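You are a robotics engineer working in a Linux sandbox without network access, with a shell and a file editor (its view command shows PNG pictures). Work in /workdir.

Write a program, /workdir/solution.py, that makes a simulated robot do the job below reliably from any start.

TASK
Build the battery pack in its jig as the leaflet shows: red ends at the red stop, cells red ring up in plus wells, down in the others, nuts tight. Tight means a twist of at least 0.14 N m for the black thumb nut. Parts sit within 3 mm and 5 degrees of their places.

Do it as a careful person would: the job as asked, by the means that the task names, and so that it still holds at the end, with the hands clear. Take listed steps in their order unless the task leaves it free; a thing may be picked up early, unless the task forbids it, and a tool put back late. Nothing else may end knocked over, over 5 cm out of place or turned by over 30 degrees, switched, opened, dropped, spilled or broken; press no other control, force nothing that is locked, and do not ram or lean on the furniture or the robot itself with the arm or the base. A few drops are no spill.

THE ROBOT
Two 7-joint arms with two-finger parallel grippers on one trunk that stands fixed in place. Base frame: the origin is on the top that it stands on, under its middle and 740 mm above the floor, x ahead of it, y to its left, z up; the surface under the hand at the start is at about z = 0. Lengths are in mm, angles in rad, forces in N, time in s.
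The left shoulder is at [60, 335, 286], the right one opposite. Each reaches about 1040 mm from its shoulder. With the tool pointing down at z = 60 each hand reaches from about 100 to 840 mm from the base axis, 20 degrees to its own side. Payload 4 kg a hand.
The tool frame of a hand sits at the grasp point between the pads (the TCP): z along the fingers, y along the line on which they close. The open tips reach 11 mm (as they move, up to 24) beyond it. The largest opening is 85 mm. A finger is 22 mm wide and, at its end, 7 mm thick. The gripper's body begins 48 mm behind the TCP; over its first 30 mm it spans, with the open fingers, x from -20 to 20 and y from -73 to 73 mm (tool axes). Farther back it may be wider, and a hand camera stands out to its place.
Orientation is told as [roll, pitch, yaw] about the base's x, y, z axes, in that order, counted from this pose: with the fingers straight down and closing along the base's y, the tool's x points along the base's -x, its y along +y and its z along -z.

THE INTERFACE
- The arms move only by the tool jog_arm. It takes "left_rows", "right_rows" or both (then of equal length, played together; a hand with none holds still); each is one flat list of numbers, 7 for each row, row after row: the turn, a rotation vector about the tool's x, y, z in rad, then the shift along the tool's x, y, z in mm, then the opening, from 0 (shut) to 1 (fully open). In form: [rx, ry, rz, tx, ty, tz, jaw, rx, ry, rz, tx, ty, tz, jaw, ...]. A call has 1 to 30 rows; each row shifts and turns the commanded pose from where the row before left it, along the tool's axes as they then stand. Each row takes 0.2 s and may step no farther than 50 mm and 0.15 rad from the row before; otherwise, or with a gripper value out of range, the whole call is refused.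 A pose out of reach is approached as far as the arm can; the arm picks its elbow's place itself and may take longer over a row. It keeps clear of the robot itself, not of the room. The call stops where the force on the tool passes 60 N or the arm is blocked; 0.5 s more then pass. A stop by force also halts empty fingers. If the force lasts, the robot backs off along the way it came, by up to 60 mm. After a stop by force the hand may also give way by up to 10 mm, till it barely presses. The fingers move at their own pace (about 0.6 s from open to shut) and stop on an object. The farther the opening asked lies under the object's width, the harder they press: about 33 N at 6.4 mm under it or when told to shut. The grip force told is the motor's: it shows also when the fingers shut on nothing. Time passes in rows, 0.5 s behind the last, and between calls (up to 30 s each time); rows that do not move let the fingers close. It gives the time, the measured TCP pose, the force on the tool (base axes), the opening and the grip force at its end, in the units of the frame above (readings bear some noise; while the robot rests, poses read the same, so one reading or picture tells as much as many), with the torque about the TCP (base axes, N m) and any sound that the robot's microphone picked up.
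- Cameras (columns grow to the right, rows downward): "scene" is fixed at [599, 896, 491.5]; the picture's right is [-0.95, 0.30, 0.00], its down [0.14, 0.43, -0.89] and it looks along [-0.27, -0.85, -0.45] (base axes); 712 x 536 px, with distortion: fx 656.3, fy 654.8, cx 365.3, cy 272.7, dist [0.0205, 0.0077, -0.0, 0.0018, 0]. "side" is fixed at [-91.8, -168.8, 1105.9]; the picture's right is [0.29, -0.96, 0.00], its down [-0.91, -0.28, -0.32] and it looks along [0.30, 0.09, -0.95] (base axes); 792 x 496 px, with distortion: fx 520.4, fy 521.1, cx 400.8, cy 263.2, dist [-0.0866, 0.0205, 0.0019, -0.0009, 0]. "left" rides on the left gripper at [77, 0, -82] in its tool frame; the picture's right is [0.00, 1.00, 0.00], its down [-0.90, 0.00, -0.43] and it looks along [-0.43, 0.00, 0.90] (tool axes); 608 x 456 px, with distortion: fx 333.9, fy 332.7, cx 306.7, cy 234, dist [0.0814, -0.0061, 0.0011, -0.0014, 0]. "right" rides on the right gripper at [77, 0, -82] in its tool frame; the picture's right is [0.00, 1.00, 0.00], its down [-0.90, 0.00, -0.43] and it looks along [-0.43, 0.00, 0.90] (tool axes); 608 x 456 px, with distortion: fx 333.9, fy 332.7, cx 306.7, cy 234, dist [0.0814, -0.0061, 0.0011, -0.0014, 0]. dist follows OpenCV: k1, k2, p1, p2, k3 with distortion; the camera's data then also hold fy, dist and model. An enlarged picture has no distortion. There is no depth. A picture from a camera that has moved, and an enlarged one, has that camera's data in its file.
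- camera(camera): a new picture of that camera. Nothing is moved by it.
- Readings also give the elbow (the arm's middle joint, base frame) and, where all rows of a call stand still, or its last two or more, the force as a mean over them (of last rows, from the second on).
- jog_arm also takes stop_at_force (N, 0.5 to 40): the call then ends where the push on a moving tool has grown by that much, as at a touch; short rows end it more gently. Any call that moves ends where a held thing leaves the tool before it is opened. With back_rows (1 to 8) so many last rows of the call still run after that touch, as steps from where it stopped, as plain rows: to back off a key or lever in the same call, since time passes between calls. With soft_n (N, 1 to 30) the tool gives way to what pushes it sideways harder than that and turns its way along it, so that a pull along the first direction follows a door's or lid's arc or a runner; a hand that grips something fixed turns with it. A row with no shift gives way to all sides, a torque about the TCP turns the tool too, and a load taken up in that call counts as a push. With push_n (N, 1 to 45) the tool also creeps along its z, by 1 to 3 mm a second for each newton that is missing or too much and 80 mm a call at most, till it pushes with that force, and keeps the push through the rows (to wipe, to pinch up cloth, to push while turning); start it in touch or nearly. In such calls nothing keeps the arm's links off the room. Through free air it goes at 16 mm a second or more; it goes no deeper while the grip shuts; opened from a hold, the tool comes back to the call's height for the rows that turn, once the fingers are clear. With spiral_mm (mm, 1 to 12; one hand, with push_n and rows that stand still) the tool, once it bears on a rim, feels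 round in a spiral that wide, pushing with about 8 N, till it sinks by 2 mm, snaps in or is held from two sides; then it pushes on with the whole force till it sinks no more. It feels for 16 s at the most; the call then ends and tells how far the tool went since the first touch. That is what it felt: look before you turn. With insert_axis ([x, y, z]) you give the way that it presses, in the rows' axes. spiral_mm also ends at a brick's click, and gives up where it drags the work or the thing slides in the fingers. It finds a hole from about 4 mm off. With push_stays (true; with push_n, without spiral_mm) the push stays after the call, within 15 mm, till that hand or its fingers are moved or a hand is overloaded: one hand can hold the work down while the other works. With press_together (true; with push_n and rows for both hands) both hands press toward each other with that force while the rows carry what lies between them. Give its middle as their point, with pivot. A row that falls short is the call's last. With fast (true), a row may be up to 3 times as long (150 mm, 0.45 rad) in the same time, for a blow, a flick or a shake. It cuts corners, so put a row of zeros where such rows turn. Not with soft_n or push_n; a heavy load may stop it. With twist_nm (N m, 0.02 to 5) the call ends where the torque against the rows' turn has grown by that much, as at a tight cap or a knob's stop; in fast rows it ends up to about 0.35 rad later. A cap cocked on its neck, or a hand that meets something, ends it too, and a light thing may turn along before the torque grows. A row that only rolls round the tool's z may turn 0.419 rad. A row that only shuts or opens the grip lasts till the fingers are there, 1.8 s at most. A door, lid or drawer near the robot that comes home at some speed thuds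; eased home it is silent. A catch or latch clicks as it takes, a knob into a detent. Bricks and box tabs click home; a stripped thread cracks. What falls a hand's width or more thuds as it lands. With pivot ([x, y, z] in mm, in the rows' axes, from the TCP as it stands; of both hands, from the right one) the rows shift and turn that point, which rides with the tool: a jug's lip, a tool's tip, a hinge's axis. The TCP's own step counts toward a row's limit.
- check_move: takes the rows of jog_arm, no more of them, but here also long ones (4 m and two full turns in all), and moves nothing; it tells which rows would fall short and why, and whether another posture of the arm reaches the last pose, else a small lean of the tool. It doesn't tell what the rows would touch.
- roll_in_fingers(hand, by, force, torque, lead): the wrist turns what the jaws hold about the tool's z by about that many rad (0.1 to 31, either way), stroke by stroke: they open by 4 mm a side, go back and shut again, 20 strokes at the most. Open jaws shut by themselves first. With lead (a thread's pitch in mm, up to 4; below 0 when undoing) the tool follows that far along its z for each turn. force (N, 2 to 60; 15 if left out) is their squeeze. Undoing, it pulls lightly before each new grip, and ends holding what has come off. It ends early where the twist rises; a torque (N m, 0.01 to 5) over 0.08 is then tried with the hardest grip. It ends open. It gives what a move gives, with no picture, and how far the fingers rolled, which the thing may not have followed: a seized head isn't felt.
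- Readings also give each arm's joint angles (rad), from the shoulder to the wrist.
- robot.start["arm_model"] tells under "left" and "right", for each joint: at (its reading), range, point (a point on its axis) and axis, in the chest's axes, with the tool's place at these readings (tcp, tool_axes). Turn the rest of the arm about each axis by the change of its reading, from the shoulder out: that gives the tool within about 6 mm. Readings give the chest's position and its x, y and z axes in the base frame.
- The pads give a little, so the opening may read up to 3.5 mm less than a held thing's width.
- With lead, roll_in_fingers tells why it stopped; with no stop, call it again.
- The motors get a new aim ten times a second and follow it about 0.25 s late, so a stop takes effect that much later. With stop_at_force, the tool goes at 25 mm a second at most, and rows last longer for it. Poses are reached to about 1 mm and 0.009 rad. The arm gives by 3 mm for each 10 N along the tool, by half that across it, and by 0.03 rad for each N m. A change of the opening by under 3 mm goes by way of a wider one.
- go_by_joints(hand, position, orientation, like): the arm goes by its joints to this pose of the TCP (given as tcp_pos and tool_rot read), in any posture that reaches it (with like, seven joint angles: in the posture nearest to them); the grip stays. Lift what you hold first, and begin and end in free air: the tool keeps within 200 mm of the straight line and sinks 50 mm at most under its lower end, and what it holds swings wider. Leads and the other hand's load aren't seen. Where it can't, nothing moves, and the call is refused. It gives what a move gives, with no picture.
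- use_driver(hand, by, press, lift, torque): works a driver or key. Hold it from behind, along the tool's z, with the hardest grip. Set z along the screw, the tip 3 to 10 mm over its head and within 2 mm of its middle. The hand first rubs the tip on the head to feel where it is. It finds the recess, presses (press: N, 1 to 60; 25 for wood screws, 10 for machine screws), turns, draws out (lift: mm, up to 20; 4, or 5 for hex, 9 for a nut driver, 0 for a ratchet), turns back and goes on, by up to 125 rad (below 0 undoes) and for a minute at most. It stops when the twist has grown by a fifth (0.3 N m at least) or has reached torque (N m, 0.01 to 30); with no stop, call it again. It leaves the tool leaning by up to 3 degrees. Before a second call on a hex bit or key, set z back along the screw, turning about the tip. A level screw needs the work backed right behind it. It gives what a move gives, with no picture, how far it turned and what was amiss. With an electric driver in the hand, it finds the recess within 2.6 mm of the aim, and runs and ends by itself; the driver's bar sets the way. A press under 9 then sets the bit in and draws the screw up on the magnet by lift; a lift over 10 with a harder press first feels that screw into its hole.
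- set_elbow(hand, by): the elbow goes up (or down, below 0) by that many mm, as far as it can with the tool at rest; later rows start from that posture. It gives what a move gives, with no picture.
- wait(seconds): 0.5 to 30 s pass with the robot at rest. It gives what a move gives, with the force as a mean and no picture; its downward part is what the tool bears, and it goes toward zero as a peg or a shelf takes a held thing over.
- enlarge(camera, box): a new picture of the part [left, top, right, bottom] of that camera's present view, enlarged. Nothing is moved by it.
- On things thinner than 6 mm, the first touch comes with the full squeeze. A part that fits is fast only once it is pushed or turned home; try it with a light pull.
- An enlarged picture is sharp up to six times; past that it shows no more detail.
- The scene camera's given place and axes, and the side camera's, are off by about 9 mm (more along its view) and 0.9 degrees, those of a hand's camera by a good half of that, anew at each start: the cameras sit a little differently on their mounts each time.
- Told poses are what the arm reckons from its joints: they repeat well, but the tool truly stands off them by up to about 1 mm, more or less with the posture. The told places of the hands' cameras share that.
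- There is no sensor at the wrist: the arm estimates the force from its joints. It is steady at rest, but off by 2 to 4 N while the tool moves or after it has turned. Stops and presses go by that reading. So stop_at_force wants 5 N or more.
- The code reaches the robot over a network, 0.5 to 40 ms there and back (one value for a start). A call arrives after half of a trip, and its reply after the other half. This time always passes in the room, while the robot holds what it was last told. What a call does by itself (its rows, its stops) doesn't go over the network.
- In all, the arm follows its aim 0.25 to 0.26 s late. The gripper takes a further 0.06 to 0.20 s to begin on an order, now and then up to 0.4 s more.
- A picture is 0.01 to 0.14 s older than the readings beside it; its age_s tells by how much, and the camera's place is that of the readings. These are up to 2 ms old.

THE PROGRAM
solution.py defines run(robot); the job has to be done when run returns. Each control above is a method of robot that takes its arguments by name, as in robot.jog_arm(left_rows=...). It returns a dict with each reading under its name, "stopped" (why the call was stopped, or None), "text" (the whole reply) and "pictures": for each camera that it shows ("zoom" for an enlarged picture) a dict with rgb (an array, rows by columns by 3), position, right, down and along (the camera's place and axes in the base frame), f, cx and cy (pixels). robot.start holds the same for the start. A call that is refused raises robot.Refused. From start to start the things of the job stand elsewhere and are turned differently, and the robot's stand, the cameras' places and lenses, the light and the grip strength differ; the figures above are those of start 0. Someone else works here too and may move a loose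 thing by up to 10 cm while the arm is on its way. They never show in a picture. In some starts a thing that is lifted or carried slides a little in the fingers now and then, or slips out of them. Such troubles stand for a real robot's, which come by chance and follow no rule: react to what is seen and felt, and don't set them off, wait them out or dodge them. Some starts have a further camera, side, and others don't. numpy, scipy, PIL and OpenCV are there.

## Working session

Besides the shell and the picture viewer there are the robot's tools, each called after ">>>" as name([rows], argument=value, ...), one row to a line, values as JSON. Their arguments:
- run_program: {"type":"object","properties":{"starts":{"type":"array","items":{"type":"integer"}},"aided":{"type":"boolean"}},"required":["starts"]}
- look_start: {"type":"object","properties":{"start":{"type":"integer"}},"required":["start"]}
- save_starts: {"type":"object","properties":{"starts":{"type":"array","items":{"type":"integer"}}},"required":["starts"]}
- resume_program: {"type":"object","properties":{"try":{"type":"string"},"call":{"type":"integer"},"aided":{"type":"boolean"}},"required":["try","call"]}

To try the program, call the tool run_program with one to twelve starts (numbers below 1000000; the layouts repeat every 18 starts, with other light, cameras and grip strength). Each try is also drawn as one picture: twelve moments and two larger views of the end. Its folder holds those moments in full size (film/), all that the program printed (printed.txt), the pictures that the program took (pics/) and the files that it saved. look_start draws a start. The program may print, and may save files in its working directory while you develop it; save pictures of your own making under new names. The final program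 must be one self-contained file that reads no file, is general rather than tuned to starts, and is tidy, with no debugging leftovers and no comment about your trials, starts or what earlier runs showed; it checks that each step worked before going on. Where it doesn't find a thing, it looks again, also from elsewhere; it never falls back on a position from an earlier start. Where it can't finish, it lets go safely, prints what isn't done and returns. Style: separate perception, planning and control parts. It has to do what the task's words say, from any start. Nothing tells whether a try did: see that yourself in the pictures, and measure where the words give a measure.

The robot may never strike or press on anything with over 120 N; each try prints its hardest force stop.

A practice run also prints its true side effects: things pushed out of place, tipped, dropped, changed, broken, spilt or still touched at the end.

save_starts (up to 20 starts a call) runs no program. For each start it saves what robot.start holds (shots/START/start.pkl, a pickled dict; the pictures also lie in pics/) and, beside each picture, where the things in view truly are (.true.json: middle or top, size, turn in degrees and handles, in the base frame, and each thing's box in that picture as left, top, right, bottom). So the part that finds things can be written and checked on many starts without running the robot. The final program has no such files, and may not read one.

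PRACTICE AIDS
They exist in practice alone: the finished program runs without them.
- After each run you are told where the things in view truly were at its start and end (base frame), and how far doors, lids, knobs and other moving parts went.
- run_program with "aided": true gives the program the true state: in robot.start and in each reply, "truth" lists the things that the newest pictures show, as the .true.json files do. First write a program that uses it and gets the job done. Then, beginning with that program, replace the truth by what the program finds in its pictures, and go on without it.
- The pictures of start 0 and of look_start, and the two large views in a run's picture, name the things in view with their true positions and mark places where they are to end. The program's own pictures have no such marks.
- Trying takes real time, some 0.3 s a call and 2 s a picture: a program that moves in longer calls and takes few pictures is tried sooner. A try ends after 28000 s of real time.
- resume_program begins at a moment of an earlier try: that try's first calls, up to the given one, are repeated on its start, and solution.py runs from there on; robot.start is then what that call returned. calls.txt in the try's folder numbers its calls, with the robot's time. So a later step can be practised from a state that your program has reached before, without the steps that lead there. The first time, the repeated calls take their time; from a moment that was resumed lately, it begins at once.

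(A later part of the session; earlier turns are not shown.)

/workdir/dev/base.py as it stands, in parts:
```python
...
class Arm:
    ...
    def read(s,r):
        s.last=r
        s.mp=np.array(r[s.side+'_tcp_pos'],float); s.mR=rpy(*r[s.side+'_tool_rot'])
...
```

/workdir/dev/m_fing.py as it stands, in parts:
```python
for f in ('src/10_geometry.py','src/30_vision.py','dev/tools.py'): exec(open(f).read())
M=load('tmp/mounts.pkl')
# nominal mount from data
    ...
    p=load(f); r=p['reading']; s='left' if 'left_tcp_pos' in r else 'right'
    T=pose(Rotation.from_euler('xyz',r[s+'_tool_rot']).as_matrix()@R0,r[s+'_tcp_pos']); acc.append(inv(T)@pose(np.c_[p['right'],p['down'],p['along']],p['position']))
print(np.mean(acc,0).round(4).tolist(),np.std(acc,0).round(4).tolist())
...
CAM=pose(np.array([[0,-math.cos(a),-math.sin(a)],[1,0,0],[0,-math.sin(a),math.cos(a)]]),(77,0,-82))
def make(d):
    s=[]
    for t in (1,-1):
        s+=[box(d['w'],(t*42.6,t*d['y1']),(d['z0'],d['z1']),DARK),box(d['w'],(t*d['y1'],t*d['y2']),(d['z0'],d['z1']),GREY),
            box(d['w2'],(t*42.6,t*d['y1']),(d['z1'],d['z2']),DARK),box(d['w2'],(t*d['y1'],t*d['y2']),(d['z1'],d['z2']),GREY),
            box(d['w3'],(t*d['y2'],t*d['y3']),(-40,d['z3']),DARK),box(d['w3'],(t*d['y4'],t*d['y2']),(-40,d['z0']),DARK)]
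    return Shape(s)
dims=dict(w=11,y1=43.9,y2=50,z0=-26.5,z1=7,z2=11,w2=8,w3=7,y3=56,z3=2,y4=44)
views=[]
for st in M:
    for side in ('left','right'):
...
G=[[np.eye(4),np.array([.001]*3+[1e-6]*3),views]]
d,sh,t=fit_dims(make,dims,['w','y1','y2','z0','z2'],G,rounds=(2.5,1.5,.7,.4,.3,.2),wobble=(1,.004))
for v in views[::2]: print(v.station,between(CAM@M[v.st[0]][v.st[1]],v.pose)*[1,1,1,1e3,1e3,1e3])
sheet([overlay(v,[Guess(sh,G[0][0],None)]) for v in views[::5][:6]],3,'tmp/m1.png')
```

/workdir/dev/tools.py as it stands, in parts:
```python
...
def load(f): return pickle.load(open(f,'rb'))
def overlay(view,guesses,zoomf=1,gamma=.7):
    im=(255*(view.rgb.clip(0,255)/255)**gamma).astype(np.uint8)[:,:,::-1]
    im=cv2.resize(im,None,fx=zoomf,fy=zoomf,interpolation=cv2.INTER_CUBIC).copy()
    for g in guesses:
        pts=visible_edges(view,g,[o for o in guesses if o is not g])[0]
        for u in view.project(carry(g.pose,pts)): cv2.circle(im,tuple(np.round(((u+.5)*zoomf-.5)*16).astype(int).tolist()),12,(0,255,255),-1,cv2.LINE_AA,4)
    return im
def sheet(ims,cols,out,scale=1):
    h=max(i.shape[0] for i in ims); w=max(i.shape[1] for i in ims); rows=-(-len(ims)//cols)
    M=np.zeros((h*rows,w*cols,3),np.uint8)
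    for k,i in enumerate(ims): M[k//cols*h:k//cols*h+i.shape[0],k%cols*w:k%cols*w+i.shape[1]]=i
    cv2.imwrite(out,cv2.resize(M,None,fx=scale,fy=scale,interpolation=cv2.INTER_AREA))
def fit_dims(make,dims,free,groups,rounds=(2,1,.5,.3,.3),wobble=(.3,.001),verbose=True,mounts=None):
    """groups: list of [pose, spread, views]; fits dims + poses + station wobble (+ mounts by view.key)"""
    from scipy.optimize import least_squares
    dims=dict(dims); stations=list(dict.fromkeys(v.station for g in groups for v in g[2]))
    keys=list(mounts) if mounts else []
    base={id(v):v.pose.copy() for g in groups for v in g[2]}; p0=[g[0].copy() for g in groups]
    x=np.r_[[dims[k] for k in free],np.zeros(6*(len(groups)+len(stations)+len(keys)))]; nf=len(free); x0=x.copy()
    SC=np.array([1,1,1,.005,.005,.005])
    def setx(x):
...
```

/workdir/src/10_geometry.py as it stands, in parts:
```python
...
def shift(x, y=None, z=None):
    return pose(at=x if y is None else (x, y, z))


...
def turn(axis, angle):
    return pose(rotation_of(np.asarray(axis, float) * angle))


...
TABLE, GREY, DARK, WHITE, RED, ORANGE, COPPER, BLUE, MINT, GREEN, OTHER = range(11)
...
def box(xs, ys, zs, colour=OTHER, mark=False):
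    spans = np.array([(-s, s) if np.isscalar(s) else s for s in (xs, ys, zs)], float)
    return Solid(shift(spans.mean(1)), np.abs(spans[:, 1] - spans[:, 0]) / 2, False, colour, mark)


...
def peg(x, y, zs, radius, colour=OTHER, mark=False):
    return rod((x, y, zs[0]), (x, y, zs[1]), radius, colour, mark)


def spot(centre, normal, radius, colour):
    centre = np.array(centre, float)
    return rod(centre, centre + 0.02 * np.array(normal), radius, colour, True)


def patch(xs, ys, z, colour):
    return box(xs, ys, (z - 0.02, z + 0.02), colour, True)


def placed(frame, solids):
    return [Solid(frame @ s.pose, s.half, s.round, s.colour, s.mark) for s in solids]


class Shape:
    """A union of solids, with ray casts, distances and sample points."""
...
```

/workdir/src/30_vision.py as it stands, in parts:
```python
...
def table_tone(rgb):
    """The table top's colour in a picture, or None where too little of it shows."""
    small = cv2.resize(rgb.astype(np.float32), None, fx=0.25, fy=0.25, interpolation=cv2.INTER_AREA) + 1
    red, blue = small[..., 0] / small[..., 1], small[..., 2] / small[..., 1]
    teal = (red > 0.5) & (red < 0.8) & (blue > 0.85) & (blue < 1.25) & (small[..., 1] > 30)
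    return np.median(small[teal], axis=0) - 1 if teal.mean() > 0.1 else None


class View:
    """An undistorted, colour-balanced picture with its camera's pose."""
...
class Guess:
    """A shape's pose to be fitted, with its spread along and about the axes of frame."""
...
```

View /workdir/tmp/m1.png

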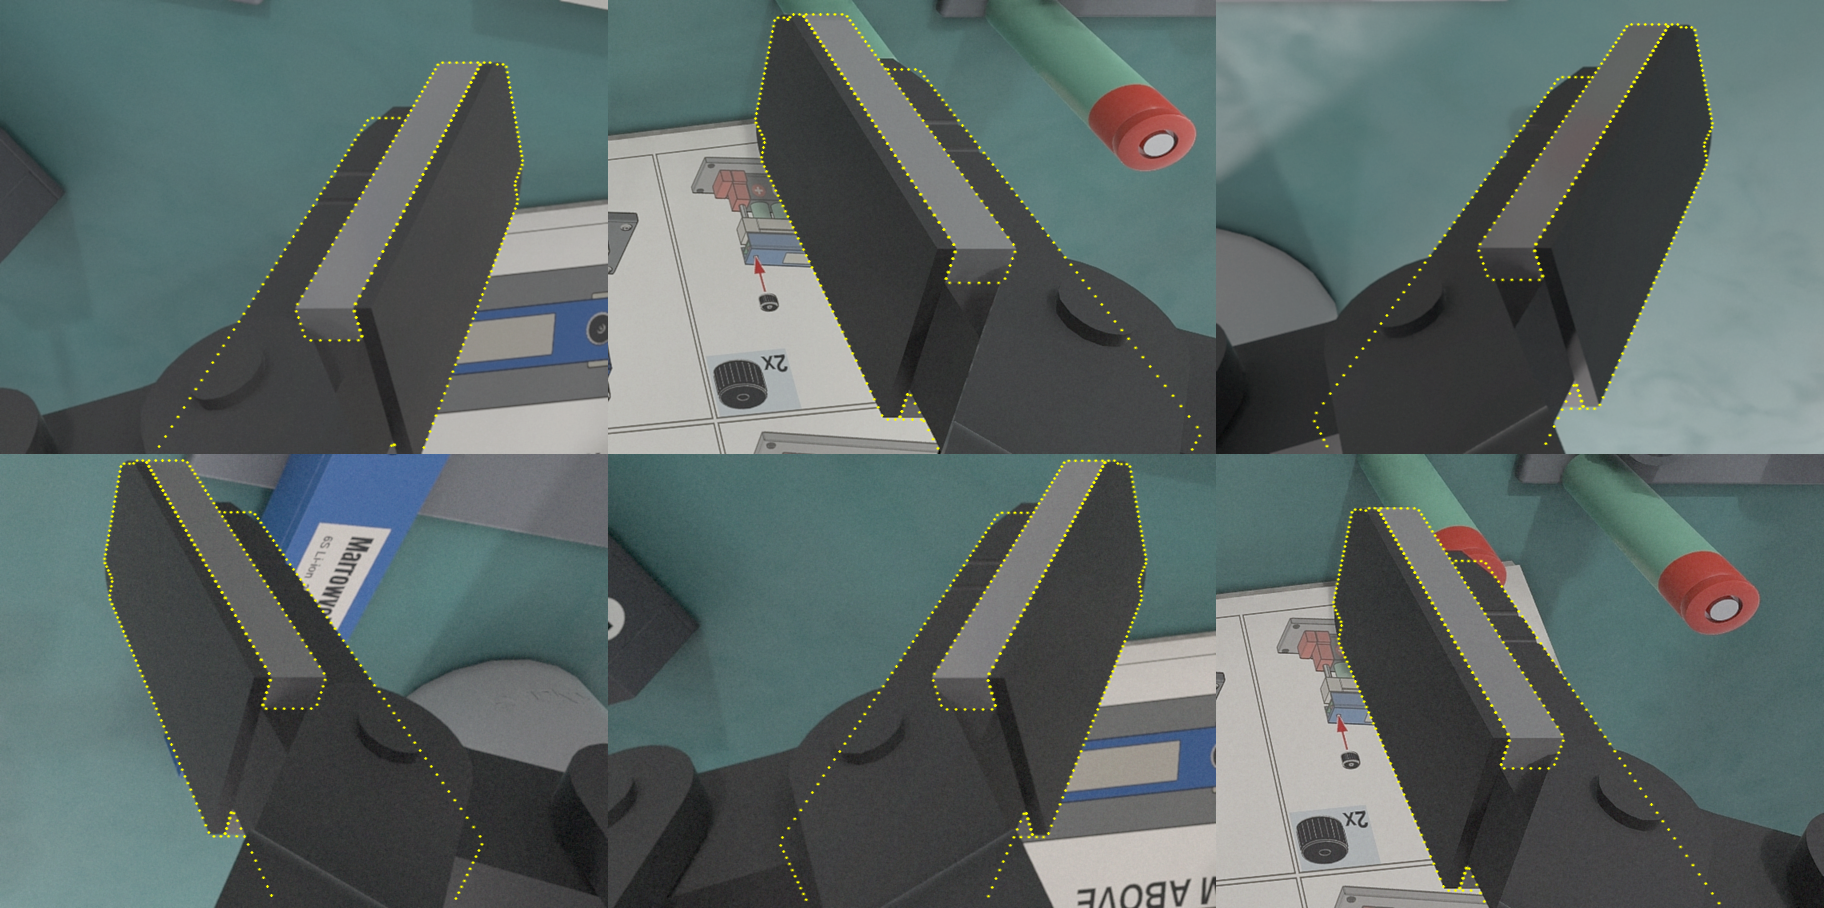

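```bash
cd /workdir; python3 - <<'E'
s=open('dev/m_fing.py').read()
a=s.index('def make(d)'); b=s.index('views=[]')
s=s[:a]+'''def make(d):
    s=[]
    for t in (1,-1):
        fr=shift(d['x0'],t*d['y0']+d['yo'],0)@turn(X,-t*d['sp']/1000)
        s+=placed(fr,[box(d['w'],(0,t*d['y1']),(d['z0'],d['z1']),DARK),box(d['w'],(t*d['y1'],t*d['y2']),(d['z0'],d['z1']),GREY),
            box(d['w2'],(0,t*d['y1']),(d['z1'],d['z2']),DARK),box(d['w2'],(t*d['y1'],t*d['y2']),(d['z1'],d['z2']),GREY),
            box(d['w3'],(t*d['y2'],t*d['y3']),(d['z0'],d['z3']),DARK),box(d['w3'],(t*d['y4'],t*d['y2']),(d['z0']-1,d['z0']),DARK)])
    return Shape(s)
dims=dict(w=11,y0=42.6,yo=0,x0=0,sp=0,y1=1.4,y2=6.4,z0=-26.8,z1=7,z2=10.8,w2=8,w3=7,y3=13.4,z3=2,y4=1.4)
'''+s[b:].replace("['w','y1','y2','z0','z2']","['w','y0','sp','y1','y2','z0','z2','w3','y3']").replace('wobble=(1,.004)','wobble=(.3,.001)').replace("for v in views[::2]","for v in views[::4]")
open('dev/m_fing.py','w').write(s)
E
OMP_NUM_THREADS=1 python3 dev/m_fing.py
cat > dev/m_parts.py <<'E'
for f in ('src/10_geometry.py','src/30_vision.py','dev/tools.py'): exec(open(f).read())
M=load('tmp/mounts.pkl')[0]
def views(side,*pats):
    tone=table_tone(cv2.imread(f'runs/005_start0/pics/000_{side}.png')[:,:,::-1]); out=[]
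    for pat in pats:
        for f in sorted(glob.glob('runs/'+pat+'.pkl')):
            p=load(f); out.append(View(p,tone,M[side],str(np.round(p['position']/3))))
    return out
def P(x,y,z,yaw,pitch=0): return shift(x,y,z)@turn(Z,math.radians(yaw))@turn(Y,math.radians(pitch))
SP=np.array([3,3,2,.05,.05,.05]); FL=np.array([3,3,.05,.0003,.0003,.05]); ims=[]
def go(name,make,dims,free,T,sp,vs,n=3,rounds=(3,1.5,.7,.4,.3)):
    if len(sys.argv)>1 and name not in sys.argv: return
    G=[[T,sp,vs]]; print(name,len(vs)); d,sh,t=fit_dims(make,dims,free or list(dims),G,rounds=rounds,wobble=(.2,.0007)); print('  ',G[0][0][:3,3],np.degrees(Rotation.from_matrix(G[0][0][:3,:3]).as_euler('ZYX')))
    for v in vs[::max(1,len(vs)//n)][:n]: ims.append(overlay(v,[Guess(sh,G[0][0],None)]))
def case(d):
    s=[box((-93,d['r']),d['W'],(0,d['H']),DARK),box((d['r'],93),d['W'],(d['b'],d['H']),RED),box((d['r'],93),d['W'],(0,d['b']),DARK)]
    for k in range(6):
        x=(2.5-k)*d['p']; s.append(spot((x,0,d['H']),Z,d['wr'],OTHER))
        for t in (1,-1): s.append(spot((x,t*d['W'],d['lz']),t*Y,d['lr'],WHITE if k%2 else RED))
    for t in (1,-1): s+=[peg(t*d['px'],0,(d['H'],d['sh']),d['sr'],OTHER),peg(t*d['px'],0,(d['sh'],d['t0']),d['pr'],OTHER),peg(t*d['px'],0,(d['t0'],d['t1']),d['tr'],WHITE)]
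    return Shape(s)
go('case',case,dict(r=77,W=16,H=35,b=3,p=24.5,wr=11,lz=23,lr=8,px=85,sh=57,sr=3.7,pr=2.1,t0=94,t1=107,tr=2.3),None,P(502,-379,4,-161,-2.7),SP,views('right','003_start0/case*'),6)
def board(d):
    h=d['t']; s=[box(93,d['W'],(0,h),GREEN),peg(d['px'],0,(h,d['H']),d['br'],RED),peg(-d['px'],0,(h,d['H']),d['br'],DARK),patch((d['a'],d['b']),d['c'],h,RED),box(d['cx'],(d['cy0'],d['cy1']),(h,d['ch']),WHITE),spot((d['px'],0,d['H']),Z,d['hr'],OTHER),spot((-d['px'],0,d['H']),Z,d['hr'],OTHER)]
    return Shape(s)
go('board',board,dict(t=1.6,W=16,px=85,H=8.6,br=7.5,a=66,b=76,c=11,cx=11,cy0=-15,cy1=-7,ch=7,hr=2.5),None,P(291,-301,18,78),FL,views('right','003_start0/board*','005_start0/misc4'))
def cover(d):
    return Shape([box(93,d['W'],(17,20),BLUE),box(93,(d['W']-2.5,d['W']),(0,17),BLUE),box(93,(-d['W'],2.5-d['W']),(0,17),BLUE),patch(d['lx'],d['ly'],20,WHITE),spot((d['px'],0,20),Z,d['hr'],OTHER),spot((-d['px'],0,20),Z,d['hr'],OTHER)])
go('cover',cover,dict(W=19.5,lx=51,ly=13.5,px=85,hr=2.5),None,P(148,-220,4,174,2.4),SP,views('right','003_start0/cover*','005_start0/misc5'))
def frame(d):
    return Shape([box(93,d['W'],(0,d['H']),WHITE)]+[spot((t*d['px'],0,d['H']),Z,d['hr'],OTHER) for t in(1,-1)]+[patch((k*d['p']-d['a'],k*d['p']+d['a']),d['b'],d['H'],OTHER) for k in(-1,0,1)])
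go('frame',frame,dict(W=16,H=19,px=85,hr=2.5,p=49,a=20.5,b=7.5),None,P(473,-58,0,77),FL,views('right','003_start0/frame*','003_start0/jig0','002_start0/z3','002_start0/z6','002_start0/z7'))
def link(d): return Shape([box(d['L'],d['W'],(0,d['t']),COPPER),box(d['l'],d['w'],(d['t'],d['H']),ORANGE)])
go('link',link,dict(L=20,W=7,t=2,l=17.5,w=5.7,H=14),None,P(329,411,0,-28),FL,views('left','003_start0/link0','003_start0/link1'),2)
def nut(d): return Shape([peg(0,0,(0,11),d['r'],DARK),spot((0,0,11),Z,d['hr'],OTHER)])
go('nut',nut,dict(r=10,hr=2.2),None,P(192,28,0,0),FL,views('right','005_start0/misc0','005_start0/misc1'),2)
def cell(d): return Shape([peg(0,0,(0,d['a']),d['r'],MINT),peg(0,0,(d['a'],d['H']),d['r2'],RED),peg(0,0,(d['H'],d['H']+.5),d['hr'],WHITE)])
go('cell',cell,dict(r=10.5,r2=10.5,a=57,H=70,hr=4),None,P(489,116,0,0),FL,views('right','002_start0/z10','005_start0/right_fb0','003_start0/jig0'),2)
sheet(ims[:9],3,'tmp/m1.png')
if ims[9:]: sheet(ims[9:],4,'tmp/m2.png',.8)
E
OMP_NUM_THREADS=1 python3 dev/m_parts.py
```

```text
[[-0.0007, -0.9027, -0.4302, 76.828], [1.0, -0.0005, -0.0004, 0.0801], [0.0001, -0.4302, 0.9028, -81.9668], [0.0, 0.0, 0.0, 1.0]] [[0.0008, 0.0005, 0.001, 0.3194], [0.0, 0.0009, 0.0009, 0.2999], [0.001, 0.001, 0.0005, 0.1967], [0.0, 0.0, 0.0, 0.0]]
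0.4447040027834876 25.479662492067852
w=11.19(0.02), y0=43.01(0.03), sp=-2.80(0.25), y1=1.43(0.02), y2=6.50(0.02), z0=-27.08(0.03), z2=10.74(0.04), w3=7.16(0.02), y3=13.50(0.02)
0left0 [-0.18 -0.11  0.16 -0.26 -0.38  0.31]
0right0 [-0.3  -0.24  0.16 -0.12 -0.05 -0.65]
18left0 [-0.21 -0.41 -0.64 -0.5  -0.55 -1.99]
18right0 [-0.26 -0.05 -1.29 -0.46 -0.62 -0.59]
36left0 [-0.41 -0.13 -0.04 -0.35 -0.11 -0.94]
36right0 [-0.32 -0.15 -0.38  0.12 -0.41 -1.74]
54left0 [-0.3  -0.17  0.32 -0.51 -0.36 -2.41]
54right0 [-0.55 -0.12 -0.32  0.07 -0.77 -2.3 ]
case 9
r=76.06(0.03), W=15.86(0.01), H=35.67(0.06), b=4.15(0.08), p=25.08(0.01), wr=10.78(0.01), lz=23.49(0.06), lr=8.11(0.02), px=84.19(0.03), sh=57.79(0.24), sr=3.77(0.02), pr=1.96(0.02), t0=91.98(0.09), t1=106.72(0.13), tr=1.97(0.02)
   [ 499.98 -377.39    4.79] [-160.64   -2.2    -1.28]
board 7
t=2.37(0.06), W=15.85(0.01), px=84.34(0.03), H=8.89(0.06), br=7.45(0.02), a=69.10(0.18), b=75.87(0.04), c=11.18(0.05), cx=10.98(0.06), cy0=-14.38(0.07), cy1=-5.96(0.07), ch=7.51(0.19), hr=2.34(0.03)
   [ 290.91 -299.85   18.04] [78.35 -0.01 -0.  ]
cover 3
W=19.47(0.02), lx=50.09(0.03), ly=13.06(0.01), px=83.96(0.06), hr=2.52(0.04)
   [ 148.22 -218.8     5.03] [173.88   2.43  -0.5 ]
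frame 6
W=15.94(0.02), H=19.78(0.13), px=84.04(0.05), hr=2.44(0.03), p=50.05(0.02), a=20.53(0.02), b=7.54(0.01)
   [472.76 -57.26   0.03] [77.03 -0.   -0.01]
link 2
L=20.08(0.05), W=7.05(0.03), t=0.83(0.10), l=17.09(0.03), w=6.04(0.05), H=12.99(0.09)
   [329.4  412.07   0.01] [-28.57  -0.    -0.  ]
nut 2
r=9.67(0.04), hr=2.31(0.06)
   [191.56  29.07   0.01] [-0. -0. -0.]
cell 3
r=10.50(0.08), r2=10.50(0.07), a=55.91(0.15), H=69.85(0.23), hr=3.98(0.06)
   [490.34 117.97   0.  ] [ 0. -0. -0.]
```

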